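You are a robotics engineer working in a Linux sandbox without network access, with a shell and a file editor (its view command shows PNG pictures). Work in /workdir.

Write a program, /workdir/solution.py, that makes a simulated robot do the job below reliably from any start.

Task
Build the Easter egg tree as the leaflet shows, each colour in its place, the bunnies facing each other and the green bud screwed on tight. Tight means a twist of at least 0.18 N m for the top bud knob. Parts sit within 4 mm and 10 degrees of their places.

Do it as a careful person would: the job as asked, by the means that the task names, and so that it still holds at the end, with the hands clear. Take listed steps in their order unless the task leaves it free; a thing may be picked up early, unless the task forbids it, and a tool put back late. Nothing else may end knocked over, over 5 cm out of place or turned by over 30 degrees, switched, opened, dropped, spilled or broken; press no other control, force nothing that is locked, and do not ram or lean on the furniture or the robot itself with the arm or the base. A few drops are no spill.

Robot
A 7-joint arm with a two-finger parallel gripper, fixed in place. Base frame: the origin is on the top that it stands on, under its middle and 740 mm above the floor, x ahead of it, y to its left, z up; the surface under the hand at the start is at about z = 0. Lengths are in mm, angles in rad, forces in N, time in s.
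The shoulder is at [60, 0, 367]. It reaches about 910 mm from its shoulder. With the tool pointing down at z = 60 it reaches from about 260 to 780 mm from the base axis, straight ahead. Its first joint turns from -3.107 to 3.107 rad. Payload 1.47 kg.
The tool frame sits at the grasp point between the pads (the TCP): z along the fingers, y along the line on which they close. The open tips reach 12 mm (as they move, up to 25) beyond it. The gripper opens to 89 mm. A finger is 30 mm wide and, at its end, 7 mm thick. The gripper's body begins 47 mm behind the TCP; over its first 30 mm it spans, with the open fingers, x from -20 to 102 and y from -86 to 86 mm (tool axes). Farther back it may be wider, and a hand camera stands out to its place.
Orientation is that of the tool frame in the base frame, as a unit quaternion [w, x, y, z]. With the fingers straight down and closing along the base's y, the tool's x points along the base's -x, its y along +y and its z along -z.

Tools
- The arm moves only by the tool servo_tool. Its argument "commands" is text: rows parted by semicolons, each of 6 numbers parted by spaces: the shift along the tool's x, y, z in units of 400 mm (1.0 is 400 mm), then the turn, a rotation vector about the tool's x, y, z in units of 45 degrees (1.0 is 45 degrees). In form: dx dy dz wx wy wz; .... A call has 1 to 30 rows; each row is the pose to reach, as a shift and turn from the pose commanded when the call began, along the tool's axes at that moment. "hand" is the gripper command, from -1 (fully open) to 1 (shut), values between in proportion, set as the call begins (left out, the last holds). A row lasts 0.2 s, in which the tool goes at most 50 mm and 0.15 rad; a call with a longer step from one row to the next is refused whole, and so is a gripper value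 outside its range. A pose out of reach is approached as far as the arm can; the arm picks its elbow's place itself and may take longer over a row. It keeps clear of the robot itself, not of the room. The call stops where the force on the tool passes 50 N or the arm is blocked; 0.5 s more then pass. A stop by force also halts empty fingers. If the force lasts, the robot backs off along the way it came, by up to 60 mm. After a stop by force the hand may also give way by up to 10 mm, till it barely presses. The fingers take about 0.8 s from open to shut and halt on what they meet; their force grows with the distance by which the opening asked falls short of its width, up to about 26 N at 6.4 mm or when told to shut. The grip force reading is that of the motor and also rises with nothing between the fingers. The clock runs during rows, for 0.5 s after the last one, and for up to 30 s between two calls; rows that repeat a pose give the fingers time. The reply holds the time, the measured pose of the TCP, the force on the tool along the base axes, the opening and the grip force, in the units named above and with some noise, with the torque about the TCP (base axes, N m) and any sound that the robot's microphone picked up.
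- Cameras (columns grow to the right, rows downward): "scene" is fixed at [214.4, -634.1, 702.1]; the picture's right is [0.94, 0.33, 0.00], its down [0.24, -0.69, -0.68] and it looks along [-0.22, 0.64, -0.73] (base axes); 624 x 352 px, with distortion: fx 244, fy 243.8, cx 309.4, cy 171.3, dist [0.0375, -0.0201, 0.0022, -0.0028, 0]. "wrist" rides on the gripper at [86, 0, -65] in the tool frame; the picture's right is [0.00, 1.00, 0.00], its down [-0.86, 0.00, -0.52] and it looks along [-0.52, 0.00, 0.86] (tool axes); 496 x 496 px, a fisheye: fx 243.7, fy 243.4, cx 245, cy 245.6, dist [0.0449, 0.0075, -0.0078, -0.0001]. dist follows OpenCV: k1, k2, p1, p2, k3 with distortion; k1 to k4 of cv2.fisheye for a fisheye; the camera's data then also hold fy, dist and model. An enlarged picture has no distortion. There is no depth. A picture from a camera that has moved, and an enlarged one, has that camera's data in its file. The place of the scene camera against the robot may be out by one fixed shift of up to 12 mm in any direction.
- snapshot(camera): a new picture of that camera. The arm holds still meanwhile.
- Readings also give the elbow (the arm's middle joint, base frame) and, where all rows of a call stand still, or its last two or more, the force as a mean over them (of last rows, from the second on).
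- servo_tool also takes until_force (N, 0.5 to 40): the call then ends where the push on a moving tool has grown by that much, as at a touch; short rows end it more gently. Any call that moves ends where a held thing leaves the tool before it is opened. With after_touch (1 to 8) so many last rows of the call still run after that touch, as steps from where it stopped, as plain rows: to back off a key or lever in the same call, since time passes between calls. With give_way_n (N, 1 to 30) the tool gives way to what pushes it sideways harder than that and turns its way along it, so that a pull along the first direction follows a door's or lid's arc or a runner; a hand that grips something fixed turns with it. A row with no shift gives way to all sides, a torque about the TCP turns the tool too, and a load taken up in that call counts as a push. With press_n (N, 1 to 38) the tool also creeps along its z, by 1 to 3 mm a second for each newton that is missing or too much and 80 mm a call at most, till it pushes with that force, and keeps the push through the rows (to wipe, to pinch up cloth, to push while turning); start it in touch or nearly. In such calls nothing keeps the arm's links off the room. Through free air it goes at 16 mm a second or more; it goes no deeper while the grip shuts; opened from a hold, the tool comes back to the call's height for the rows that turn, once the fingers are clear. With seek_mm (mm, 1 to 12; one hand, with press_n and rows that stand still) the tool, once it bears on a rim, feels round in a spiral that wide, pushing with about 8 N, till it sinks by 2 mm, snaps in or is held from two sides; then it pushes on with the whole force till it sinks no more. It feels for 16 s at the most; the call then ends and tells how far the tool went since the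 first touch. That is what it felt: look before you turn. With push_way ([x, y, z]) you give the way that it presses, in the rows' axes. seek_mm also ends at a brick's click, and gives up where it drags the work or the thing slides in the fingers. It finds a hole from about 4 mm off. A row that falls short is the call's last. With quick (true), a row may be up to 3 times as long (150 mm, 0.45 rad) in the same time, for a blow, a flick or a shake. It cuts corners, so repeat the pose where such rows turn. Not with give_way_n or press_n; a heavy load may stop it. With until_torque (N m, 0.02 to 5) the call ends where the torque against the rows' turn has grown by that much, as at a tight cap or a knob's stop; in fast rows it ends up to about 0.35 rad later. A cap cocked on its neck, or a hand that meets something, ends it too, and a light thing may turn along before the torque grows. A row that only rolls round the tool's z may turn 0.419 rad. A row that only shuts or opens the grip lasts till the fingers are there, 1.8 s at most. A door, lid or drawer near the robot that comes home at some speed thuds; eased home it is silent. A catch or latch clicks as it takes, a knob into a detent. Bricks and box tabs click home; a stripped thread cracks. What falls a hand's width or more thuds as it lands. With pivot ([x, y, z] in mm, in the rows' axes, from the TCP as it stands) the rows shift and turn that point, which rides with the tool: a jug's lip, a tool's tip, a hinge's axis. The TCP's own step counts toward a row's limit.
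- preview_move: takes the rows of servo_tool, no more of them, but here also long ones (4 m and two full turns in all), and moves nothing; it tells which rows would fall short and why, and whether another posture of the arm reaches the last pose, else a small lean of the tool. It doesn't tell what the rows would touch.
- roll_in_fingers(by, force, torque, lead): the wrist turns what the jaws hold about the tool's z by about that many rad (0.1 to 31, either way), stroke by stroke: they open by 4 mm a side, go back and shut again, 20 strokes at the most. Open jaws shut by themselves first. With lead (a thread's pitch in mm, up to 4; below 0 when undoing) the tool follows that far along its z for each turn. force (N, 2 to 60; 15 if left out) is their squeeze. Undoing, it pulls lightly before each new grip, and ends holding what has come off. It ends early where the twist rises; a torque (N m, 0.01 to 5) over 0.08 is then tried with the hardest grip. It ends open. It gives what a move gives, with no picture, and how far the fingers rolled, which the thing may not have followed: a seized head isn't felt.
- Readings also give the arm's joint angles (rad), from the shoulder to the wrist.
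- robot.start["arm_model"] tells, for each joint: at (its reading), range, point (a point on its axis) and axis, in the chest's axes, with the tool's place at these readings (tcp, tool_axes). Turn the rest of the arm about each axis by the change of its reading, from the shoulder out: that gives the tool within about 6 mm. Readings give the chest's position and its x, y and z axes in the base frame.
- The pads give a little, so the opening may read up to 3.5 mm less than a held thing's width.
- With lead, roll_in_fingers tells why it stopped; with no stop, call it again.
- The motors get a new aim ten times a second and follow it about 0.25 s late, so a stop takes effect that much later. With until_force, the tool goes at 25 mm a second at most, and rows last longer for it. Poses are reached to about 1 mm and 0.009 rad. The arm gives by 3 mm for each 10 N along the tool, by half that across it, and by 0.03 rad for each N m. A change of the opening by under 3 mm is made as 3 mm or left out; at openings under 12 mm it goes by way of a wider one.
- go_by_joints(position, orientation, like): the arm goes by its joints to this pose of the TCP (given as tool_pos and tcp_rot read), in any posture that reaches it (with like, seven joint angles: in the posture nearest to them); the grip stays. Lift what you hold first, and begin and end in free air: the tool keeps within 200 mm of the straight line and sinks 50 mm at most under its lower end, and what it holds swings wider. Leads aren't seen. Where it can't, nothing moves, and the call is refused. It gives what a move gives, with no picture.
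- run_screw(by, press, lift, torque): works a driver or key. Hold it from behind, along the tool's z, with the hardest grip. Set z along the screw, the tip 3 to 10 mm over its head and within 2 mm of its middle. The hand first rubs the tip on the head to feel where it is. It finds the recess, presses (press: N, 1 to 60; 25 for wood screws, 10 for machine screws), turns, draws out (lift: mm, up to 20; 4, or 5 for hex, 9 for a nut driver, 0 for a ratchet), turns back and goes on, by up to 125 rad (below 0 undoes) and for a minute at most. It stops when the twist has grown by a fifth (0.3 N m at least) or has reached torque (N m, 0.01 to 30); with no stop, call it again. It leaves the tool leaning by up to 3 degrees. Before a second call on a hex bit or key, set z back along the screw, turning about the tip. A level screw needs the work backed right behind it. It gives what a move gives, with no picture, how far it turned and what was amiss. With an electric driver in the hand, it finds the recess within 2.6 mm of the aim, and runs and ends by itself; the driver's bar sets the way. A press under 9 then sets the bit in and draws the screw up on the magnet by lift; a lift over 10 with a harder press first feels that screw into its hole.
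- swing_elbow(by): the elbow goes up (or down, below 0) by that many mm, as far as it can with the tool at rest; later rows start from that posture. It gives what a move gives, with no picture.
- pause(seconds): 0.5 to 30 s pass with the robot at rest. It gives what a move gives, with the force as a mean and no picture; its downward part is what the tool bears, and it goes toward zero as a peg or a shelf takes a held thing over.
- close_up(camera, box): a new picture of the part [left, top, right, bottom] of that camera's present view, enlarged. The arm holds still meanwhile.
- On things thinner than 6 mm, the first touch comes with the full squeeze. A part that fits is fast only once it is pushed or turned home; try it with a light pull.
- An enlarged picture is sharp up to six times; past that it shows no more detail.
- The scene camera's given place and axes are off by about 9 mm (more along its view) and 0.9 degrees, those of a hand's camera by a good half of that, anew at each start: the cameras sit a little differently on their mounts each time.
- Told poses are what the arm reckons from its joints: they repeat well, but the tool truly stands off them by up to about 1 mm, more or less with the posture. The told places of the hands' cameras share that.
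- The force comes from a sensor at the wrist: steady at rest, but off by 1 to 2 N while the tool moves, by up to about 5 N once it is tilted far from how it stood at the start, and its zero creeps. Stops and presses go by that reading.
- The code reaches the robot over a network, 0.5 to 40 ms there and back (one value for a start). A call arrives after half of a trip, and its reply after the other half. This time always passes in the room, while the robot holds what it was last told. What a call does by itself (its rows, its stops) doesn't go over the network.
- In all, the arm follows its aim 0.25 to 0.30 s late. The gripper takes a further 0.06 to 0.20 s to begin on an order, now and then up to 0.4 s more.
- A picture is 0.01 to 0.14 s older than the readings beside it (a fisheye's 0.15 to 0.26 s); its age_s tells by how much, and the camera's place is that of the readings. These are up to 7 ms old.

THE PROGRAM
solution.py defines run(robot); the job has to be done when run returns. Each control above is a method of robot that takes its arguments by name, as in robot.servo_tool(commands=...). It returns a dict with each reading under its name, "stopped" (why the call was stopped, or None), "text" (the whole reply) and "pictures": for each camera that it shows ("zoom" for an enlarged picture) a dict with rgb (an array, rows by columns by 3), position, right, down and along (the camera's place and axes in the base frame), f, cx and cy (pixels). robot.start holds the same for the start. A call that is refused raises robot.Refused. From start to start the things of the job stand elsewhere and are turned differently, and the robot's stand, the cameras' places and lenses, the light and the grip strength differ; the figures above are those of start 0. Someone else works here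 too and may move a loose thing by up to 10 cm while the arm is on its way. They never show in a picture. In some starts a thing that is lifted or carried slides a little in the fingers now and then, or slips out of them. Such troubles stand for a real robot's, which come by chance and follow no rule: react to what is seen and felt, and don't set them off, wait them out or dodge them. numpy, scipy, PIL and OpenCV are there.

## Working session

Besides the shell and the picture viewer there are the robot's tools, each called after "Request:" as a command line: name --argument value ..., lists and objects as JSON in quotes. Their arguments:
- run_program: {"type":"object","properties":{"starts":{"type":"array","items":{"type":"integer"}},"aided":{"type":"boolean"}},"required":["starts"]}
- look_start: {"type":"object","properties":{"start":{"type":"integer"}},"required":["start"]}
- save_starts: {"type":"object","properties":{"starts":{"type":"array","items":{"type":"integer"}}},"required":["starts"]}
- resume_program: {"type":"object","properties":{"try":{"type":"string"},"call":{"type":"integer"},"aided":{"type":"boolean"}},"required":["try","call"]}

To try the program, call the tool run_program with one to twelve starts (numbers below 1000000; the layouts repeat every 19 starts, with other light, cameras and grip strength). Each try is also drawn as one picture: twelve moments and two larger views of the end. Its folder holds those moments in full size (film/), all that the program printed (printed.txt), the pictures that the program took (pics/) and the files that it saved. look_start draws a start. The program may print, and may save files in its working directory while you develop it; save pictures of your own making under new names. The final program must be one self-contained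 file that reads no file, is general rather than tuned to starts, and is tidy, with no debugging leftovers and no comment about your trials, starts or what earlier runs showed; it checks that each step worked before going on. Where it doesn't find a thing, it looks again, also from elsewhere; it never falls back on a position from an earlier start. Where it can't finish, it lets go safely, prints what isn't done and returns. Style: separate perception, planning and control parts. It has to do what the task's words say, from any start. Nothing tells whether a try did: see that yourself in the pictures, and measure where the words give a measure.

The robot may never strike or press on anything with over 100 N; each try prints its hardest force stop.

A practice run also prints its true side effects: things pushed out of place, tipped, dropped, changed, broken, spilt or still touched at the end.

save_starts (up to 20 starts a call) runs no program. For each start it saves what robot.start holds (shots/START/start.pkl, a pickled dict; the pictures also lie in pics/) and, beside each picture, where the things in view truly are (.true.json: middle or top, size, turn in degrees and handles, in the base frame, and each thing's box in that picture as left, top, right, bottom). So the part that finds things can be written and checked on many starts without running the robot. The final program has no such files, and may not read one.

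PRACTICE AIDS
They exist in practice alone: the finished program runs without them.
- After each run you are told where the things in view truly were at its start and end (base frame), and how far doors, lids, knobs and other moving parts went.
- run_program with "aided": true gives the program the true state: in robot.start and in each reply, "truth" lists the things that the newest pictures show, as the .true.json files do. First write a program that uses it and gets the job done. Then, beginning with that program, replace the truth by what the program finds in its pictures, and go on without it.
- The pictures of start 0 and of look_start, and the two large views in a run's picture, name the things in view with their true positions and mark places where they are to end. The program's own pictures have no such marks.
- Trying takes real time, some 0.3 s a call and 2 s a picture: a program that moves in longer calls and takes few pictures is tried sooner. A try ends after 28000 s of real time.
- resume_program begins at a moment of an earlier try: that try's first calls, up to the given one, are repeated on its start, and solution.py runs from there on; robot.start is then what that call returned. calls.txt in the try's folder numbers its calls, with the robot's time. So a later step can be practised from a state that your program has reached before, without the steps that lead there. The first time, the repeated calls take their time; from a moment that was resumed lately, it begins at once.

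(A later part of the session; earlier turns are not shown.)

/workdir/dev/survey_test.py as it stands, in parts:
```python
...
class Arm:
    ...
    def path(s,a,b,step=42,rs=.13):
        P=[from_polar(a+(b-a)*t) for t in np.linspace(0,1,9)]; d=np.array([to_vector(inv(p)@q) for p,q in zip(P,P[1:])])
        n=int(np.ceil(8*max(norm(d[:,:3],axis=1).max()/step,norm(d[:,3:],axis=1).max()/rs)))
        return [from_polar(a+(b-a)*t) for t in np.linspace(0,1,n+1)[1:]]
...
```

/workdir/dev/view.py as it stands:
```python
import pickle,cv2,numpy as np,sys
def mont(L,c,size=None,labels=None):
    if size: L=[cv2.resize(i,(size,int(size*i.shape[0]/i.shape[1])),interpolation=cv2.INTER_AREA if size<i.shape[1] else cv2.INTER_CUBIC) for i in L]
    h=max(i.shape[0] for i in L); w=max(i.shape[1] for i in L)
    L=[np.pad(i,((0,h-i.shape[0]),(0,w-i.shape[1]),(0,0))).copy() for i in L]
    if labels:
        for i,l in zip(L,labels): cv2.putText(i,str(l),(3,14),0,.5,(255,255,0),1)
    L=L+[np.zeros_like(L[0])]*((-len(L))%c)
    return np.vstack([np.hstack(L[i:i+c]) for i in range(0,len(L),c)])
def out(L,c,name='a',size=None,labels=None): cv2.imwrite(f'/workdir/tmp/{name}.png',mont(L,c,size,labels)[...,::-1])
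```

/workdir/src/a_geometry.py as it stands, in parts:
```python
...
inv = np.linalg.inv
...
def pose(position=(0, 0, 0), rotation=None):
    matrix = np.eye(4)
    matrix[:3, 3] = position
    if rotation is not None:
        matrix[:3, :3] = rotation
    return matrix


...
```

Request:
run_program --starts '[0,1,4,7,12,17]'

```text
start 0: the program crashed; ended at 5 s after 4 calls; force stops 0; side effects: none; picture: runs/009_start0/film.png
truly, at the start (base frame, mm): tree stand middle [327.0, 129.0, 97.0], turned -94.0 degrees; short trunk sleeve middle [343.0, 615.0, 11.0], turned 166.0 degrees; long branch middle [332.0, 307.0, 12.0], turned 5.0 degrees; painted egg middle [445.0, -327.0, 21.0], turned 27.0 degrees; painted egg middle [506.0, -86.0, 21.0], turned -3.0 degrees; painted egg middle [329.0, -144.0, 21.0], turned -179.0 degrees; painted egg middle [279.0, -253.0, 21.0], turned 52.0 degrees; long trunk sleeve middle [286.0, 494.0, 25.0], turned -123.0 degrees; medium branch middle [355.0, 400.0, 12.0], turned -178.0 degrees; painted egg middle [197.0, -247.0, 21.0], turned -25.0 degrees; painted egg middle [413.0, -214.0, 21.0], turned 49.0 degrees; long trunk sleeve middle [378.0, 484.0, 25.0], turned 126.0 degrees; short branch middle [110.0, 460.0, 12.0], turned 112.0 degrees; painted egg middle [432.0, -38.0, 21.0], turned 165.0 degrees; painted egg middle [62.0, -292.0, 21.0], turned 115.0 degrees; wooden bunny middle [221.0, -134.0, 38.0], turned -65.0 degrees
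truly, at the end (base frame, mm): tree stand middle [327.0, 129.0, 97.0], turned -94.0 degrees; short trunk sleeve middle [343.0, 615.0, 11.0], turned 166.0 degrees; long branch middle [332.0, 307.0, 12.0], turned 5.0 degrees; painted egg middle [445.0, -327.0, 21.0], turned 27.0 degrees; painted egg middle [506.0, -86.0, 21.0], turned -3.0 degrees; painted egg middle [329.0, -144.0, 21.0], turned -179.0 degrees; painted egg middle [279.0, -253.0, 21.0], turned 52.0 degrees; long trunk sleeve middle [286.0, 494.0, 25.0], turned -123.0 degrees; medium branch middle [355.0, 400.0, 12.0], turned -178.0 degrees; painted egg middle [197.0, -247.0, 21.0], turned -25.0 degrees; painted egg middle [413.0, -214.0, 21.0], turned 49.0 degrees; long trunk sleeve middle [378.0, 484.0, 25.0], turned 126.0 degrees; short branch middle [110.0, 460.0, 12.0], turned 112.0 degrees; painted egg middle [432.0, -38.0, 21.0], turned 165.0 degrees; painted egg middle [62.0, -292.0, 21.0], turned 115.0 degrees; wooden bunny middle [221.0, -134.0, 38.0], turned -65.0 degrees
Traceback (most recent call last):
  File "solution.py", line 118, in run
    a.go([az,280,400,0,31,0]); a.snap('survey'); a.zoom('out',[115,20,375,280])
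                               ~~~~~~^^^^^^^^^^
  File "solution.py", line 113, in snap
    def snap(s,tag): s.keep(tag,s.robot.snapshot(camera='wrist'),'wrist')
                     ~~~~~~^^^^^^^^^^^^^^^^^^^^^^^^^^^^^^^^^^^^^^^^^^^^^^
  File "solution.py", line 112, in keep
    def keep(s,tag,r,k): s.note(r); s.log.append(dict(tag=tag,pic=r['pictures'][k],T=s.T,q=s.q,gap=r['finger_gap']))
                         ~~~~~~^^^
  File "solution.py", line 99, in note
    s.last=r; w,x,y,z=r['tcp_rot']; s.T=pose(r['tool_pos'],Rotation.from_quat([x,y,z,w]).as_matrix()); s.q=np.array(r['joint angles']); return r
                      ~^^^^^^^^^^^
KeyError: 'tcp_rot'

start 1: the program crashed; ended at 6 s after 4 calls; force stops 0; side effects: none; picture: runs/009_start1/film.png
truly, at the start (base frame, mm): tree stand middle [277.0, -117.0, 97.0], turned -141.0 degrees; short trunk sleeve middle [602.0, 40.0, 11.0], turned -49.0 degrees; long branch middle [431.0, 29.0, 12.0], turned -55.0 degrees; painted egg middle [-106.0, -401.0, 21.0], turned -71.0 degrees; painted egg middle [156.0, -345.0, 21.0], turned 44.0 degrees; painted egg middle [52.0, -387.0, 21.0], turned 47.0 degrees; painted egg middle [431.0, -454.0, 21.0], turned 109.0 degrees; long trunk sleeve middle [267.0, 194.0, 25.0], turned -43.0 degrees; medium branch middle [529.0, 256.0, 12.0], turned -80.0 degrees; painted egg middle [129.0, -571.0, 21.0], turned 62.0 degrees; painted egg middle [119.0, -224.0, 21.0], turned 82.0 degrees; long trunk sleeve middle [421.0, -126.0, 25.0], turned 14.0 degrees; short branch middle [494.0, 80.0, 12.0], turned -51.0 degrees; painted egg middle [207.0, -516.0, 21.0], turned 30.0 degrees; wooden bunny middle [235.0, -370.0, 38.0], turned -158.0 degrees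; potted wooden tulip middle [366.0, -218.0, 31.0], turned -151.0 degrees
truly, at the end (base frame, mm): tree stand middle [277.0, -117.0, 97.0], turned -141.0 degrees; short trunk sleeve middle [602.0, 40.0, 11.0], turned -49.0 degrees; long branch middle [431.0, 29.0, 12.0], turned -55.0 degrees; painted egg middle [-106.0, -401.0, 21.0], turned -71.0 degrees; painted egg middle [156.0, -345.0, 21.0], turned 44.0 degrees; painted egg middle [52.0, -387.0, 21.0], turned 47.0 degrees; painted egg middle [431.0, -454.0, 21.0], turned 109.0 degrees; long trunk sleeve middle [267.0, 194.0, 25.0], turned -43.0 degrees; medium branch middle [529.0, 256.0, 12.0], turned -80.0 degrees; painted egg middle [129.0, -571.0, 21.0], turned 62.0 degrees; painted egg middle [119.0, -224.0, 21.0], turned 82.0 degrees; long trunk sleeve middle [421.0, -126.0, 25.0], turned 14.0 degrees; short branch middle [494.0, 80.0, 12.0], turned -51.0 degrees; painted egg middle [-108.0, -175.0, 21.0], turned 127.0 degrees; painted egg middle [207.0, -516.0, 21.0], turned 30.0 degrees; wooden bunny middle [235.0, -370.0, 38.0], turned -158.0 degrees
Traceback (most recent call last):
  File "solution.py", line 118, in run
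    a.go([az,280,400,0,31,0]); a.snap('survey'); a.zoom('out',[115,20,375,280])
                               ~~~~~~^^^^^^^^^^
  File "solution.py", line 113, in snap
    def snap(s,tag): s.keep(tag,s.robot.snapshot(camera='wrist'),'wrist')
                     ~~~~~~^^^^^^^^^^^^^^^^^^^^^^^^^^^^^^^^^^^^^^^^^^^^^^
  File "solution.py", line 112, in keep
    def keep(s,tag,r,k): s.note(r); s.log.append(dict(tag=tag,pic=r['pictures'][k],T=s.T,q=s.q,gap=r['finger_gap']))
                         ~~~~~~^^^
  File "solution.py", line 99, in note
    s.last=r; w,x,y,z=r['tcp_rot']; s.T=pose(r['tool_pos'],Rotation.from_quat([x,y,z,w]).as_matrix()); s.q=np.array(r['joint angles']); return r
                      ~^^^^^^^^^^^
KeyError: 'tcp_rot'

start 4: the program crashed; ended at 6 s after 4 calls; force stops 0; side effects: none; picture: runs/009_start4/film.png
truly, at the start (base frame, mm): tree stand middle [214.0, -162.0, 97.0], turned -135.0 degrees; short trunk sleeve middle [601.0, 132.0, 11.0], turned -36.0 degrees; long branch middle [390.0, -33.0, 12.0], turned 125.0 degrees; painted egg middle [11.0, -438.0, 21.0], turned 70.0 degrees; painted egg middle [332.0, -464.0, 21.0], turned -55.0 degrees; painted egg middle [358.0, -222.0, 21.0], turned 33.0 degrees; painted egg middle [207.0, -408.0, 21.0], turned -72.0 degrees; long trunk sleeve middle [554.0, -63.0, 25.0], turned 156.0 degrees; medium branch middle [446.0, 47.0, 12.0], turned -42.0 degrees; painted egg middle [-116.0, -329.0, 21.0], turned 11.0 degrees; painted egg middle [60.0, -151.0, 21.0], turned -13.0 degrees; long trunk sleeve middle [428.0, -193.0, 25.0], turned -56.0 degrees; short branch middle [497.0, 156.0, 12.0], turned 19.0 degrees; painted egg middle [262.0, -362.0, 21.0], turned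 129.0 degrees; painted egg middle [145.0, -523.0, 21.0], turned 0.0 degrees; wooden bunny middle [122.0, -323.0, 38.0], turned -151.0 degrees
truly, at the end (base frame, mm): tree stand middle [214.0, -162.0, 97.0], turned -135.0 degrees; short trunk sleeve middle [601.0, 132.0, 11.0], turned -36.0 degrees; long branch middle [390.0, -33.0, 12.0], turned 125.0 degrees; painted egg middle [11.0, -438.0, 21.0], turned 70.0 degrees; painted egg middle [332.0, -464.0, 21.0], turned -55.0 degrees; painted egg middle [358.0, -222.0, 21.0], turned 33.0 degrees; painted egg middle [207.0, -408.0, 21.0], turned -72.0 degrees; long trunk sleeve middle [554.0, -63.0, 25.0], turned 156.0 degrees; medium branch middle [446.0, 47.0, 12.0], turned -42.0 degrees; painted egg middle [-116.0, -329.0, 21.0], turned 11.0 degrees; painted egg middle [60.0, -151.0, 21.0], turned -13.0 degrees; long trunk sleeve middle [428.0, -193.0, 25.0], turned -56.0 degrees; short branch middle [497.0, 156.0, 12.0], turned 19.0 degrees; painted egg middle [262.0, -362.0, 21.0], turned 129.0 degrees; painted egg middle [145.0, -523.0, 21.0], turned 0.0 degrees; wooden bunny middle [122.0, -323.0, 38.0], turned -151.0 degrees
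Traceback (most recent call last):
  File "solution.py", line 118, in run
    a.go([az,280,400,0,31,0]); a.snap('survey'); a.zoom('out',[115,20,375,280])
                               ~~~~~~^^^^^^^^^^
  File "solution.py", line 113, in snap
    def snap(s,tag): s.keep(tag,s.robot.snapshot(camera='wrist'),'wrist')
                     ~~~~~~^^^^^^^^^^^^^^^^^^^^^^^^^^^^^^^^^^^^^^^^^^^^^^
  File "solution.py", line 112, in keep
    def keep(s,tag,r,k): s.note(r); s.log.append(dict(tag=tag,pic=r['pictures'][k],T=s.T,q=s.q,gap=r['finger_gap']))
                         ~~~~~~^^^
  File "solution.py", line 99, in note
    s.last=r; w,x,y,z=r['tcp_rot']; s.T=pose(r['tool_pos'],Rotation.from_quat([x,y,z,w]).as_matrix()); s.q=np.array(r['joint angles']); return r
                      ~^^^^^^^^^^^
KeyError: 'tcp_rot'

start 7: the program crashed; ended at 6 s after 4 calls; force stops 0; side effects: none; picture: runs/009_start7/film.png
truly, at the start (base frame, mm): tree stand middle [343.0, 124.0, 97.0], turned -87.0 degrees; short trunk sleeve middle [288.0, 563.0, 11.0], turned -84.0 degrees; long branch middle [310.0, 338.0, 12.0], turned 175.0 degrees; painted egg middle [316.0, -268.0, 21.0], turned 131.0 degrees; painted egg middle [323.0, -83.0, 21.0], turned 64.0 degrees; painted egg middle [375.0, -349.0, 21.0], turned -152.0 degrees; long trunk sleeve middle [52.0, 421.0, 25.0], turned -140.0 degrees; medium branch middle [217.0, 424.0, 12.0], turned -161.0 degrees; painted egg middle [392.0, -281.0, 21.0], turned -148.0 degrees; painted egg middle [487.0, -55.0, 21.0], turned 149.0 degrees; long trunk sleeve middle [440.0, 454.0, 25.0], turned -153.0 degrees; short branch middle [173.0, 593.0, 12.0], turned 2.0 degrees; painted egg middle [153.0, 52.0,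 21.0], turned 74.0 degrees; painted egg middle [201.0, -185.0, 21.0], turned -22.0 degrees; wooden bunny middle [382.0, -54.0, 38.0], turned -101.0 degrees; potted wooden tulip middle [473.0, -154.0, 31.0], turned -68.0 degrees
truly, at the end (base frame, mm): tree stand middle [343.0, 124.0, 97.0], turned -87.0 degrees; short trunk sleeve middle [288.0, 563.0, 11.0], turned -84.0 degrees; long branch middle [310.0, 338.0, 12.0], turned 175.0 degrees; painted egg middle [316.0, -268.0, 21.0], turned 131.0 degrees; painted egg middle [323.0, -83.0, 21.0], turned 64.0 degrees; painted egg middle [375.0, -349.0, 21.0], turned -152.0 degrees; long trunk sleeve middle [52.0, 421.0, 25.0], turned -140.0 degrees; medium branch middle [217.0, 424.0, 12.0], turned -161.0 degrees; painted egg middle [392.0, -281.0, 21.0], turned -148.0 degrees; painted egg middle [487.0, -55.0, 21.0], turned 149.0 degrees; long trunk sleeve middle [440.0, 454.0, 25.0], turned -153.0 degrees; short branch middle [173.0, 593.0, 12.0], turned 2.0 degrees; painted egg middle [153.0, 52.0, 21.0], turned 74.0 degrees; painted egg middle [201.0, -185.0, 21.0], turned -22.0 degrees; wooden bunny middle [382.0, -54.0, 38.0], turned -101.0 degrees; potted wooden tulip middle [473.0, -154.0, 31.0], turned -68.0 degrees
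Traceback (most recent call last):
  File "solution.py", line 118, in run
    a.go([az,280,400,0,31,0]); a.snap('survey'); a.zoom('out',[115,20,375,280])
                               ~~~~~~^^^^^^^^^^
  File "solution.py", line 113, in snap
    def snap(s,tag): s.keep(tag,s.robot.snapshot(camera='wrist'),'wrist')
                     ~~~~~~^^^^^^^^^^^^^^^^^^^^^^^^^^^^^^^^^^^^^^^^^^^^^^
  File "solution.py", line 112, in keep
    def keep(s,tag,r,k): s.note(r); s.log.append(dict(tag=tag,pic=r['pictures'][k],T=s.T,q=s.q,gap=r['finger_gap']))
                         ~~~~~~^^^
  File "solution.py", line 99, in note
    s.last=r; w,x,y,z=r['tcp_rot']; s.T=pose(r['tool_pos'],Rotation.from_quat([x,y,z,w]).as_matrix()); s.q=np.array(r['joint angles']); return r
                      ~^^^^^^^^^^^
KeyError: 'tcp_rot'

start 12: the program crashed; ended at 5 s after 4 calls; force stops 0; side effects: none; picture: runs/009_start12/film.png
truly, at the start (base frame, mm): tree stand middle [249.0, 41.0, 97.0], turned 87.0 degrees; short trunk sleeve middle [397.0, 385.0, 11.0], turned -147.0 degrees; long branch middle [79.0, 302.0, 12.0], turned -54.0 degrees; painted egg middle [392.0, 67.0, 21.0], turned 47.0 degrees; painted egg middle [125.0, -263.0, 21.0], turned -115.0 degrees; painted egg middle [353.0, -201.0, 21.0], turned 123.0 degrees; painted egg middle [65.0, -374.0, 21.0], turned 129.0 degrees; long trunk sleeve middle [409.0, 179.0, 25.0], turned -39.0 degrees; medium branch middle [198.0, 486.0, 12.0], turned -88.0 degrees; painted egg middle [274.0, -397.0, 21.0], turned -32.0 degrees; painted egg middle [186.0, -351.0, 21.0], turned 25.0 degrees; long trunk sleeve middle [304.0, 374.0, 25.0], turned -85.0 degrees; short branch middle [291.0, 300.0, 12.0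], turned 19.0 degrees; painted egg middle [387.0, -444.0, 21.0], turned 68.0 degrees; painted egg middle [382.0, -379.0, 21.0], turned 156.0 degrees; wooden bunny middle [275.0, -175.0, 38.0], turned -110.0 degrees
truly, at the end (base frame, mm): tree stand middle [249.0, 41.0, 97.0], turned 87.0 degrees; short trunk sleeve middle [397.0, 385.0, 11.0], turned -147.0 degrees; long branch middle [79.0, 302.0, 12.0], turned -54.0 degrees; painted egg middle [392.0, 67.0, 21.0], turned 47.0 degrees; painted egg middle [125.0, -263.0, 21.0], turned -115.0 degrees; painted egg middle [353.0, -201.0, 21.0], turned 123.0 degrees; painted egg middle [65.0, -374.0, 21.0], turned 129.0 degrees; long trunk sleeve middle [409.0, 179.0, 25.0], turned -39.0 degrees; medium branch middle [198.0, 486.0, 12.0], turned -88.0 degrees; painted egg middle [274.0, -397.0, 21.0], turned -32.0 degrees; painted egg middle [186.0, -351.0, 21.0], turned 25.0 degrees; long trunk sleeve middle [304.0, 374.0, 25.0], turned -85.0 degrees; short branch middle [291.0, 300.0, 12.0], turned 19.0 degrees; painted egg middle [387.0, -444.0, 21.0], turned 68.0 degrees; painted egg middle [382.0, -379.0, 21.0], turned 156.0 degrees; wooden bunny middle [275.0, -175.0, 38.0], turned -110.0 degrees
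Traceback (most recent call last):
  File "solution.py", line 118, in run
    a.go([az,280,400,0,31,0]); a.snap('survey'); a.zoom('out',[115,20,375,280])
                               ~~~~~~^^^^^^^^^^
  File "solution.py", line 113, in snap
    def snap(s,tag): s.keep(tag,s.robot.snapshot(camera='wrist'),'wrist')
                     ~~~~~~^^^^^^^^^^^^^^^^^^^^^^^^^^^^^^^^^^^^^^^^^^^^^^
  File "solution.py", line 112, in keep
    def keep(s,tag,r,k): s.note(r); s.log.append(dict(tag=tag,pic=r['pictures'][k],T=s.T,q=s.q,gap=r['finger_gap']))
                         ~~~~~~^^^
  File "solution.py", line 99, in note
    s.last=r; w,x,y,z=r['tcp_rot']; s.T=pose(r['tool_pos'],Rotation.from_quat([x,y,z,w]).as_matrix()); s.q=np.array(r['joint angles']); return r
                      ~^^^^^^^^^^^
KeyError: 'tcp_rot'

start 17: the program crashed; ended at 12 s after 5 calls; force stops 0; side effects: none; picture: runs/009_start17/film.png
truly, at the start (base frame, mm): tree stand middle [229.0, 123.0, 97.0], turned -90.0 degrees; short trunk sleeve middle [270.0, 530.0, 11.0], turned 71.0 degrees; long branch middle [319.0, 331.0, 12.0], turned 4.0 degrees; painted egg middle [444.0, -176.0, 21.0], turned 103.0 degrees; painted egg middle [503.0, -15.0, 21.0], turned 87.0 degrees; painted egg middle [223.0, -94.0, 21.0], turned -104.0 degrees; painted egg middle [338.0, -231.0, 21.0], turned 50.0 degrees; long trunk sleeve middle [326.0, 507.0, 25.0], turned 30.0 degrees; medium branch middle [227.0, 602.0, 12.0], turned -163.0 degrees; painted egg middle [447.0, -15.0, 21.0], turned 170.0 degrees; painted egg middle [306.0, -161.0, 21.0], turned 12.0 degrees; long trunk sleeve middle [427.0, 412.0, 25.0], turned -24.0 degrees; short branch middle [300.0, 413.0, 12.0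], turned -13.0 degrees; painted egg middle [416.0, -297.0, 21.0], turned -140.0 degrees; painted egg middle [157.0, -374.0, 21.0], turned 25.0 degrees; wooden bunny middle [352.0, -1.0, 38.0], turned -65.0 degrees
truly, at the end (base frame, mm): tree stand middle [229.0, 123.0, 97.0], turned -90.0 degrees; short trunk sleeve middle [270.0, 530.0, 11.0], turned 71.0 degrees; long branch middle [319.0, 331.0, 12.0], turned 4.0 degrees; painted egg middle [444.0, -176.0, 21.0], turned 103.0 degrees; painted egg middle [503.0, -15.0, 21.0], turned 87.0 degrees; painted egg middle [223.0, -94.0, 21.0], turned -104.0 degrees; painted egg middle [338.0, -231.0, 21.0], turned 50.0 degrees; long trunk sleeve middle [326.0, 507.0, 25.0], turned 30.0 degrees; medium branch middle [227.0, 602.0, 12.0], turned -163.0 degrees; painted egg middle [447.0, -15.0, 21.0], turned 170.0 degrees; painted egg middle [306.0, -161.0, 21.0], turned 12.0 degrees; long trunk sleeve middle [427.0, 412.0, 25.0], turned -24.0 degrees; short branch middle [300.0, 413.0, 12.0], turned -13.0 degrees; painted egg middle [416.0, -297.0, 21.0], turned -140.0 degrees; painted egg middle [157.0, -374.0, 21.0], turned 25.0 degrees; wooden bunny middle [352.0, -1.0, 38.0], turned -65.0 degrees
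Traceback (most recent call last):
  File "solution.py", line 118, in run
    a.go([az,280,400,0,31,0]); a.snap('survey'); a.zoom('out',[115,20,375,280])
                               ~~~~~~^^^^^^^^^^
  File "solution.py", line 113, in snap
    def snap(s,tag): s.keep(tag,s.robot.snapshot(camera='wrist'),'wrist')
                     ~~~~~~^^^^^^^^^^^^^^^^^^^^^^^^^^^^^^^^^^^^^^^^^^^^^^
  File "solution.py", line 112, in keep
    def keep(s,tag,r,k): s.note(r); s.log.append(dict(tag=tag,pic=r['pictures'][k],T=s.T,q=s.q,gap=r['finger_gap']))
                         ~~~~~~^^^
  File "solution.py", line 99, in note
    s.last=r; w,x,y,z=r['tcp_rot']; s.T=pose(r['tool_pos'],Rotation.from_quat([x,y,z,w]).as_matrix()); s.q=np.array(r['joint angles']); return r
                      ~^^^^^^^^^^^
KeyError: 'tcp_rot'
```

```bash
cd /workdir && sed -i 's/def keep(s,tag,r,k): s.note(r); s.log.append(dict(tag=tag,pic=r\[.pictures.\]\[k\],T=s.T,q=s.q,gap=r\[.finger_gap.\]))/def keep(s,tag,r,k): s.log.append(dict(tag=tag,pic=r["pictures"][k],T=s.T,q=s.q,gap=s.last["finger_gap"]))/' dev/survey_test.py && grep -n "def keep" dev/survey_test.py && cat src/a_geometry.py dev/survey_test.py > solution.py
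```

```text
26:    def keep(s,tag,r,k): s.log.append(dict(tag=tag,pic=r["pictures"][k],T=s.T,q=s.q,gap=s.last["finger_gap"]))
```

Request:
run_program --starts '[17]'

```text
start 17: the program ran to its end; ended at 31 s after 31 calls; force stops 0; side effects: none; picture: runs/010_start17/film.png
truly, at the start (base frame, mm): tree stand middle [229.0, 123.0, 97.0], turned -90.0 degrees; short trunk sleeve middle [270.0, 530.0, 11.0], turned 71.0 degrees; long branch middle [319.0, 331.0, 12.0], turned 4.0 degrees; painted egg middle [444.0, -176.0, 21.0], turned 103.0 degrees; painted egg middle [503.0, -15.0, 21.0], turned 87.0 degrees; painted egg middle [223.0, -94.0, 21.0], turned -104.0 degrees; painted egg middle [338.0, -231.0, 21.0], turned 50.0 degrees; long trunk sleeve middle [326.0, 507.0, 25.0], turned 30.0 degrees; medium branch middle [227.0, 602.0, 12.0], turned -163.0 degrees; painted egg middle [447.0, -15.0, 21.0], turned 170.0 degrees; painted egg middle [306.0, -161.0, 21.0], turned 12.0 degrees; long trunk sleeve middle [427.0, 412.0, 25.0], turned -24.0 degrees; short branch middle [300.0, 413.0, 12.0], turned -13.0 degrees; painted egg middle [416.0, -297.0, 21.0], turned -140.0 degrees; painted egg middle [157.0, -374.0, 21.0], turned 25.0 degrees; wooden bunny middle [352.0, -1.0, 38.0], turned -65.0 degrees
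truly, at the end (base frame, mm): tree stand middle [229.0, 123.0, 97.0], turned -90.0 degrees; short trunk sleeve middle [270.0, 530.0, 11.0], turned 71.0 degrees; long branch middle [319.0, 331.0, 12.0], turned 4.0 degrees; painted egg middle [444.0, -176.0, 21.0], turned 103.0 degrees; painted egg middle [503.0, -15.0, 21.0], turned 87.0 degrees; painted egg middle [223.0, -94.0, 21.0], turned -104.0 degrees; painted egg middle [338.0, -231.0, 21.0], turned 50.0 degrees; long trunk sleeve middle [326.0, 507.0, 25.0], turned 30.0 degrees; medium branch middle [227.0, 602.0, 12.0], turned -163.0 degrees; painted egg middle [447.0, -15.0, 21.0], turned 170.0 degrees; painted egg middle [306.0, -161.0, 21.0], turned 12.0 degrees; long trunk sleeve middle [427.0, 412.0, 25.0], turned -24.0 degrees; short branch middle [300.0, 413.0, 12.0], turned -13.0 degrees; painted egg middle [416.0, -297.0, 21.0], turned -140.0 degrees; painted egg middle [157.0, -374.0, 21.0], turned 25.0 degrees; wooden bunny middle [352.0, -1.0, 38.0], turned -65.0 degrees
[ 1.65 -1.23  0.07  2.85  0.11  0.98 -0.09]
```

Request:
run_program --starts '[0,1,4,12]'

```text
start 0: the program ran to its end; ended at 24 s after 30 calls; force stops 0; side effects: none; picture: runs/011_start0/film.png
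truly, at the start (base frame, mm): tree stand middle [327.0, 129.0, 97.0], turned -94.0 degrees; short trunk sleeve middle [343.0, 615.0, 11.0], turned 166.0 degrees; long branch middle [332.0, 307.0, 12.0], turned 5.0 degrees; painted egg middle [445.0, -327.0, 21.0], turned 27.0 degrees; painted egg middle [506.0, -86.0, 21.0], turned -3.0 degrees; painted egg middle [329.0, -144.0, 21.0], turned -179.0 degrees; painted egg middle [279.0, -253.0, 21.0], turned 52.0 degrees; long trunk sleeve middle [286.0, 494.0, 25.0], turned -123.0 degrees; medium branch middle [355.0, 400.0, 12.0], turned -178.0 degrees; painted egg middle [197.0, -247.0, 21.0], turned -25.0 degrees; painted egg middle [413.0, -214.0, 21.0], turned 49.0 degrees; long trunk sleeve middle [378.0, 484.0, 25.0], turned 126.0 degrees; short branch middle [110.0, 460.0, 12.0], turned 112.0 degrees; painted egg middle [432.0, -38.0, 21.0], turned 165.0 degrees; painted egg middle [62.0, -292.0, 21.0], turned 115.0 degrees; wooden bunny middle [221.0, -134.0, 38.0], turned -65.0 degrees
truly, at the end (base frame, mm): tree stand middle [327.0, 129.0, 97.0], turned -94.0 degrees; short trunk sleeve middle [343.0, 615.0, 11.0], turned 166.0 degrees; long branch middle [332.0, 307.0, 12.0], turned 5.0 degrees; painted egg middle [445.0, -327.0, 21.0], turned 27.0 degrees; painted egg middle [506.0, -86.0, 21.0], turned -3.0 degrees; painted egg middle [329.0, -144.0, 21.0], turned -179.0 degrees; painted egg middle [279.0, -253.0, 21.0], turned 52.0 degrees; long trunk sleeve middle [286.0, 494.0, 25.0], turned -123.0 degrees; medium branch middle [355.0, 400.0, 12.0], turned -178.0 degrees; painted egg middle [197.0, -247.0, 21.0], turned -25.0 degrees; painted egg middle [413.0, -214.0, 21.0], turned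 49.0 degrees; long trunk sleeve middle [378.0, 484.0, 25.0], turned 126.0 degrees; short branch middle [110.0, 460.0, 12.0], turned 112.0 degrees; painted egg middle [432.0, -38.0, 21.0], turned 165.0 degrees; painted egg middle [62.0, -292.0, 21.0], turned 115.0 degrees; wooden bunny middle [221.0, -134.0, 38.0], turned -65.0 degrees
[-0.72 -1.52 -0.5   2.77 -0.92  1.47  0.81]

start 1: the program ran to its end; ended at 26 s after 30 calls; force stops 0; side effects: none; picture: runs/011_start1/film.png
truly, at the start (base frame, mm): tree stand middle [277.0, -117.0, 97.0], turned -141.0 degrees; short trunk sleeve middle [602.0, 40.0, 11.0], turned -49.0 degrees; long branch middle [431.0, 29.0, 12.0], turned -55.0 degrees; painted egg middle [-106.0, -401.0, 21.0], turned -71.0 degrees; painted egg middle [156.0, -345.0, 21.0], turned 44.0 degrees; painted egg middle [52.0, -387.0, 21.0], turned 47.0 degrees; painted egg middle [431.0, -454.0, 21.0], turned 109.0 degrees; long trunk sleeve middle [267.0, 194.0, 25.0], turned -43.0 degrees; medium branch middle [529.0, 256.0, 12.0], turned -80.0 degrees; painted egg middle [129.0, -571.0, 21.0], turned 62.0 degrees; painted egg middle [119.0, -224.0, 21.0], turned 82.0 degrees; long trunk sleeve middle [421.0, -126.0, 25.0], turned 14.0 degrees; short branch middle [494.0, 80.0, 12.0], turned -51.0 degrees; painted egg middle [207.0, -516.0, 21.0], turned 30.0 degrees; wooden bunny middle [235.0, -370.0, 38.0], turned -158.0 degrees; potted wooden tulip middle [366.0, -218.0, 31.0], turned -151.0 degrees
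truly, at the end (base frame, mm): tree stand middle [277.0, -117.0, 97.0], turned -141.0 degrees; short trunk sleeve middle [602.0, 40.0, 11.0], turned -49.0 degrees; long branch middle [431.0, 29.0, 12.0], turned -55.0 degrees; painted egg middle [-106.0, -401.0, 21.0], turned -71.0 degrees; painted egg middle [156.0, -345.0, 21.0], turned 44.0 degrees; painted egg middle [52.0, -387.0, 21.0], turned 47.0 degrees; painted egg middle [431.0, -454.0, 21.0], turned 109.0 degrees; long trunk sleeve middle [267.0, 194.0, 25.0], turned -43.0 degrees; medium branch middle [529.0, 256.0, 12.0], turned -80.0 degrees; painted egg middle [129.0, -571.0, 21.0], turned 62.0 degrees; painted egg middle [119.0, -224.0, 21.0], turned 82.0 degrees; long trunk sleeve middle [421.0, -126.0, 25.0], turned 14.0 degrees; short branch middle [494.0, 80.0, 12.0], turned -51.0 degrees; painted egg middle [207.0, -516.0, 21.0], turned 30.0 degrees; wooden bunny middle [235.0, -370.0, 38.0], turned -158.0 degrees; potted wooden tulip middle [366.0, -218.0, 31.0], turned -151.0 degrees
[ 1.66 -1.24  0.06  2.86  0.09  0.98 -0.08]

start 4: the program ran to its end; ended at 25 s after 30 calls; force stops 0; side effects: none; picture: runs/011_start4/film.png
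truly, at the start (base frame, mm): tree stand middle [214.0, -162.0, 97.0], turned -135.0 degrees; short trunk sleeve middle [601.0, 132.0, 11.0], turned -36.0 degrees; long branch middle [390.0, -33.0, 12.0], turned 125.0 degrees; painted egg middle [11.0, -438.0, 21.0], turned 70.0 degrees; painted egg middle [332.0, -464.0, 21.0], turned -55.0 degrees; painted egg middle [358.0, -222.0, 21.0], turned 33.0 degrees; painted egg middle [207.0, -408.0, 21.0], turned -72.0 degrees; long trunk sleeve middle [554.0, -63.0, 25.0], turned 156.0 degrees; medium branch middle [446.0, 47.0, 12.0], turned -42.0 degrees; painted egg middle [-116.0, -329.0, 21.0], turned 11.0 degrees; painted egg middle [60.0, -151.0, 21.0], turned -13.0 degrees; long trunk sleeve middle [428.0, -193.0, 25.0], turned -56.0 degrees; short branch middle [497.0, 156.0, 12.0], turned 19.0 degrees; painted egg middle [262.0, -362.0, 21.0], turned 129.0 degrees; painted egg middle [145.0, -523.0, 21.0], turned 0.0 degrees; wooden bunny middle [122.0, -323.0, 38.0], turned -151.0 degrees
truly, at the end (base frame, mm): tree stand middle [214.0, -162.0, 97.0], turned -135.0 degrees; short trunk sleeve middle [601.0, 132.0, 11.0], turned -36.0 degrees; long branch middle [390.0, -33.0, 12.0], turned 125.0 degrees; painted egg middle [11.0, -438.0, 21.0], turned 70.0 degrees; painted egg middle [332.0, -464.0, 21.0], turned -55.0 degrees; painted egg middle [358.0, -222.0, 21.0], turned 33.0 degrees; painted egg middle [207.0, -408.0, 21.0], turned -72.0 degrees; long trunk sleeve middle [554.0, -63.0, 25.0], turned 156.0 degrees; medium branch middle [446.0, 47.0, 12.0], turned -42.0 degrees; painted egg middle [-116.0, -329.0, 21.0], turned 11.0 degrees; painted egg middle [60.0, -151.0, 21.0], turned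 -13.0 degrees; long trunk sleeve middle [428.0, -193.0, 25.0], turned -56.0 degrees; short branch middle [497.0, 156.0, 12.0], turned 19.0 degrees; painted egg middle [262.0, -362.0, 21.0], turned 129.0 degrees; painted egg middle [145.0, -523.0, 21.0], turned 0.0 degrees; wooden bunny middle [122.0, -323.0, 38.0], turned -151.0 degrees
[ 1.67 -1.23  0.05  2.86  0.09  0.98 -0.08]

start 12: the program ran to its end; ended at 25 s after 30 calls; force stops 0; side effects: none; picture: runs/011_start12/film.png
truly, at the start (base frame, mm): tree stand middle [249.0, 41.0, 97.0], turned 87.0 degrees; short trunk sleeve middle [397.0, 385.0, 11.0], turned -147.0 degrees; long branch middle [79.0, 302.0, 12.0], turned -54.0 degrees; painted egg middle [392.0, 67.0, 21.0], turned 47.0 degrees; painted egg middle [125.0, -263.0, 21.0], turned -115.0 degrees; painted egg middle [353.0, -201.0, 21.0], turned 123.0 degrees; painted egg middle [65.0, -374.0, 21.0], turned 129.0 degrees; long trunk sleeve middle [409.0, 179.0, 25.0], turned -39.0 degrees; medium branch middle [198.0, 486.0, 12.0], turned -88.0 degrees; painted egg middle [274.0, -397.0, 21.0], turned -32.0 degrees; painted egg middle [186.0, -351.0, 21.0], turned 25.0 degrees; long trunk sleeve middle [304.0, 374.0, 25.0], turned -85.0 degrees; short branch middle [291.0, 300.0, 12.0], turned 19.0 degrees; painted egg middle [387.0, -444.0, 21.0], turned 68.0 degrees; painted egg middle [382.0, -379.0, 21.0], turned 156.0 degrees; wooden bunny middle [275.0, -175.0, 38.0], turned -110.0 degrees
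truly, at the end (base frame, mm): tree stand middle [249.0, 41.0, 97.0], turned 87.0 degrees; short trunk sleeve middle [397.0, 385.0, 11.0], turned -147.0 degrees; long branch middle [79.0, 302.0, 12.0], turned -54.0 degrees; painted egg middle [392.0, 67.0, 21.0], turned 47.0 degrees; painted egg middle [125.0, -263.0, 21.0], turned -115.0 degrees; painted egg middle [353.0, -201.0, 21.0], turned 123.0 degrees; painted egg middle [65.0, -374.0, 21.0], turned 129.0 degrees; long trunk sleeve middle [409.0, 179.0, 25.0], turned -39.0 degrees; medium branch middle [198.0, 486.0, 12.0], turned -88.0 degrees; painted egg middle [274.0, -397.0, 21.0], turned -32.0 degrees; painted egg middle [186.0, -351.0, 21.0], turned 25.0 degrees; long trunk sleeve middle [304.0, 374.0, 25.0], turned -85.0 degrees; short branch middle [291.0, 300.0, 12.0], turned 19.0 degrees; painted egg middle [387.0, -444.0, 21.0], turned 68.0 degrees; painted egg middle [382.0, -379.0, 21.0], turned 156.0 degrees; wooden bunny middle [275.0, -175.0, 38.0], turned -110.0 degrees
[-0.74 -1.52 -0.5   2.78 -0.91  1.46  0.8 ]
```

```bash
cd /workdir && python - <<'E'
import pickle,sys,glob
sys.path.insert(0,'dev')
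from view import out
ims=[]
for r in sorted(glob.glob('runs/01[01]_*')):
    L=pickle.load(open(r+'/log.pkl','rb'))
    S=[l for l in L if l['tag']=='survey']
    ims+=[S[i]['pic']['rgb'] for i in (0,2,3,5)]
out(ims,5,'a',380)
E
```

```text
(no output)
```

View /workdir/tmp/a.png

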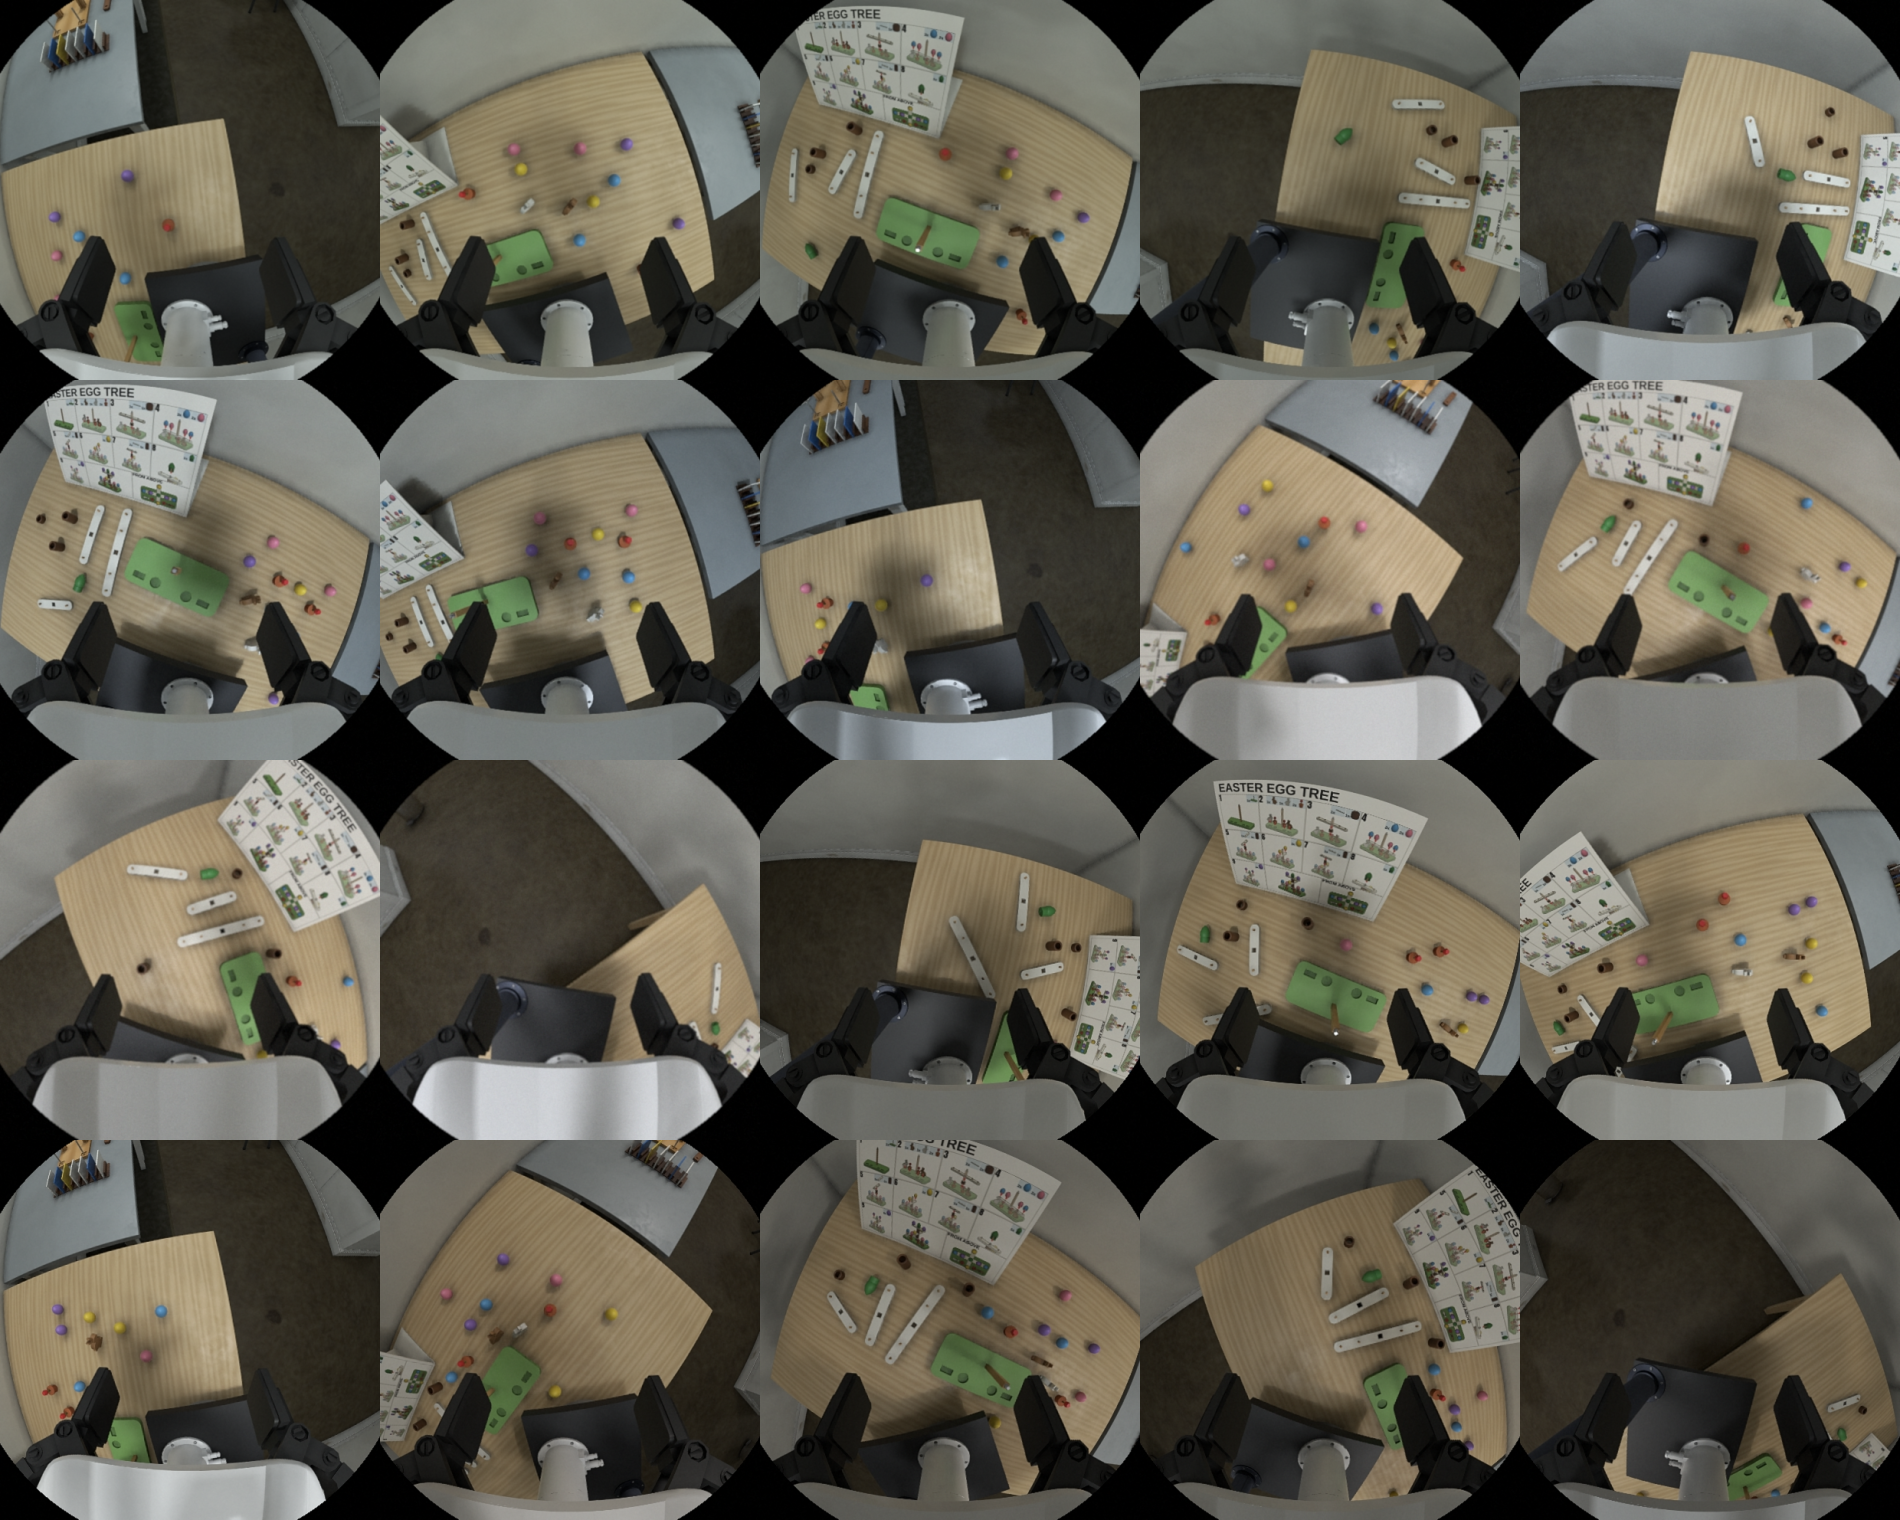

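```bash
cd /workdir && python - <<'E'
import pickle,sys,glob
exec(open('src/a_geometry.py').read())
np.set_printoptions(precision=2,suppress=True,linewidth=170)
for s in range(19):
    st=pickle.load(open(f'shots/{s}/start.pkl','rb')); p=st['pictures']['wrist']; w,x,y,z=st['tcp_rot']; T=pose(st['tool_pos'],Rotation.from_quat([x,y,z,w]).as_matrix())
    M=inv(T)@pose(p['position'],np.c_[p['right'],p['down'],p['along']]); print(s,M[:3,3],M[:3,2],M[:3,0],p['f'],p['fy'],p['cx'],p['cy'],p['dist'],p['rgb'].shape)
L=pickle.load(open('runs/011_start1/log.pkl','rb')); print({k:v for k,v in L[1]['pic'].items() if k!='rgb'})
sys.path.insert(0,'dev')
from view import out
ims=[]
for r in ('010_start17','011_start1'):
    L=pickle.load(open('runs/'+r+'/log.pkl','rb')); ims+=[l['pic']['rgb'] for l in L if l['tag']=='finger']
out(ims,6,'a',260)
E
```

```text
0 [ 86.5    0.63 -64.4 ] [-0.52  0.    0.86] [0. 1. 0.] 243.7 243.4 245.0 245.6 [ 0.04  0.01 -0.01 -0.  ] (496, 496, 3)
1 [ 87.57   0.62 -63.88] [-0.52  0.    0.86] [ 0.  1. -0.] 243.7 243.4 245.0 245.6 [ 0.04  0.01 -0.01 -0.  ] (496, 496, 3)
2 [ 86.9   0.1 -64.3] [-0.52  0.    0.86] [ 0.  1. -0.] 243.7 243.4 245.0 245.6 [ 0.04  0.01 -0.01 -0.  ] (496, 496, 3)
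3 [ 85.7  -0.2 -64.5] [-0.52 -0.    0.86] [0. 1. 0.] 243.7 243.4 245.0 245.6 [ 0.04  0.01 -0.01 -0.  ] (496, 496, 3)
4 [ 86.8   -0.77 -64.4 ] [-0.52  0.    0.86] [ 0.  1. -0.] 243.7 243.4 245.0 245.6 [ 0.04  0.01 -0.01 -0.  ] (496, 496, 3)
5 [ 86.5   -0.63 -64.3 ] [-0.52  0.    0.86] [ 0.  1. -0.] 243.7 243.4 245.0 245.6 [ 0.04  0.01 -0.01 -0.  ] (496, 496, 3)
6 [ 86.8    0.27 -64.5 ] [-0.52  0.    0.86] [-0.  1. -0.] 243.7 243.4 245.0 245.6 [ 0.04  0.01 -0.01 -0.  ] (496, 496, 3)
7 [ 86.7   0.6 -64.5] [-0.52 -0.    0.86] [-0.  1.  0.] 243.7 243.4 245.0 245.6 [ 0.04  0.01 -0.01 -0.  ] (496, 496, 3)
8 [ 86.63  -0.1  -64.03] [-0.52 -0.    0.86] [0. 1. 0.] 243.7 243.4 245.0 245.6 [ 0.04  0.01 -0.01 -0.  ] (496, 496, 3)
9 [ 87.1   -0.17 -64.4 ] [-0.52 -0.    0.86] [0. 1. 0.] 243.7 243.4 245.0 245.6 [ 0.04  0.01 -0.01 -0.  ] (496, 496, 3)
10 [ 86.37   0.33 -64.67] [-0.52 -0.    0.86] [-0.  1.  0.] 243.7 243.4 245.0 245.6 [ 0.04  0.01 -0.01 -0.  ] (496, 496, 3)
11 [ 87.3   -0.07 -64.1 ] [-0.52  0.    0.86] [ 0.  1. -0.] 243.7 243.4 245.0 245.6 [ 0.04  0.01 -0.01 -0.  ] (496, 496, 3)
12 [ 85.8   0.1 -64.6] [-0.52  0.    0.86] [ 0.  1. -0.] 243.7 243.4 245.0 245.6 [ 0.04  0.01 -0.01 -0.  ] (496, 496, 3)
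13 [ 86.9   -0.27 -64.6 ] [-0.52  0.    0.86] [0. 1. 0.] 243.7 243.4 245.0 245.6 [ 0.04  0.01 -0.01 -0.  ] (496, 496, 3)
14 [ 86.4  -0.6 -64.3] [-0.52  0.    0.86] [-0.  1. -0.] 243.7 243.4 245.0 245.6 [ 0.04  0.01 -0.01 -0.  ] (496, 496, 3)
15 [ 86.1   -0.87 -64.2 ] [-0.52  0.    0.86] [ 0.  1. -0.] 243.7 243.4 245.0 245.6 [ 0.04  0.01 -0.01 -0.  ] (496, 496, 3)
16 [ 86.5  -0.2 -64.2] [-0.52  0.    0.86] [ 0.  1. -0.] 243.7 243.4 245.0 245.6 [ 0.04  0.01 -0.01 -0.  ] (496, 496, 3)
17 [ 85.7    0.33 -64.4 ] [-0.52  0.    0.86] [-0.  1. -0.] 243.7 243.4 245.0 245.6 [ 0.04  0.01 -0.01 -0.  ] (496, 496, 3)
18 [ 86.2   0.5 -64.9] [-0.52 -0.    0.86] [-0.  1.  0.] 243.7 243.4 245.0 245.6 [ 0.04  0.01 -0.01 -0.  ] (496, 496, 3)
{'position': array([   3.5, -317.6,  499.6]), 'right': array([-0.98,  0.17, -0.  ]), 'down': array([0.17, 0.98, 0.  ]), 'along': array([ 0.,  0., -1.]), 'f': 303.9, 'cx': 247.8, 'cy': 439.7, 'age_s': 0.208}
```

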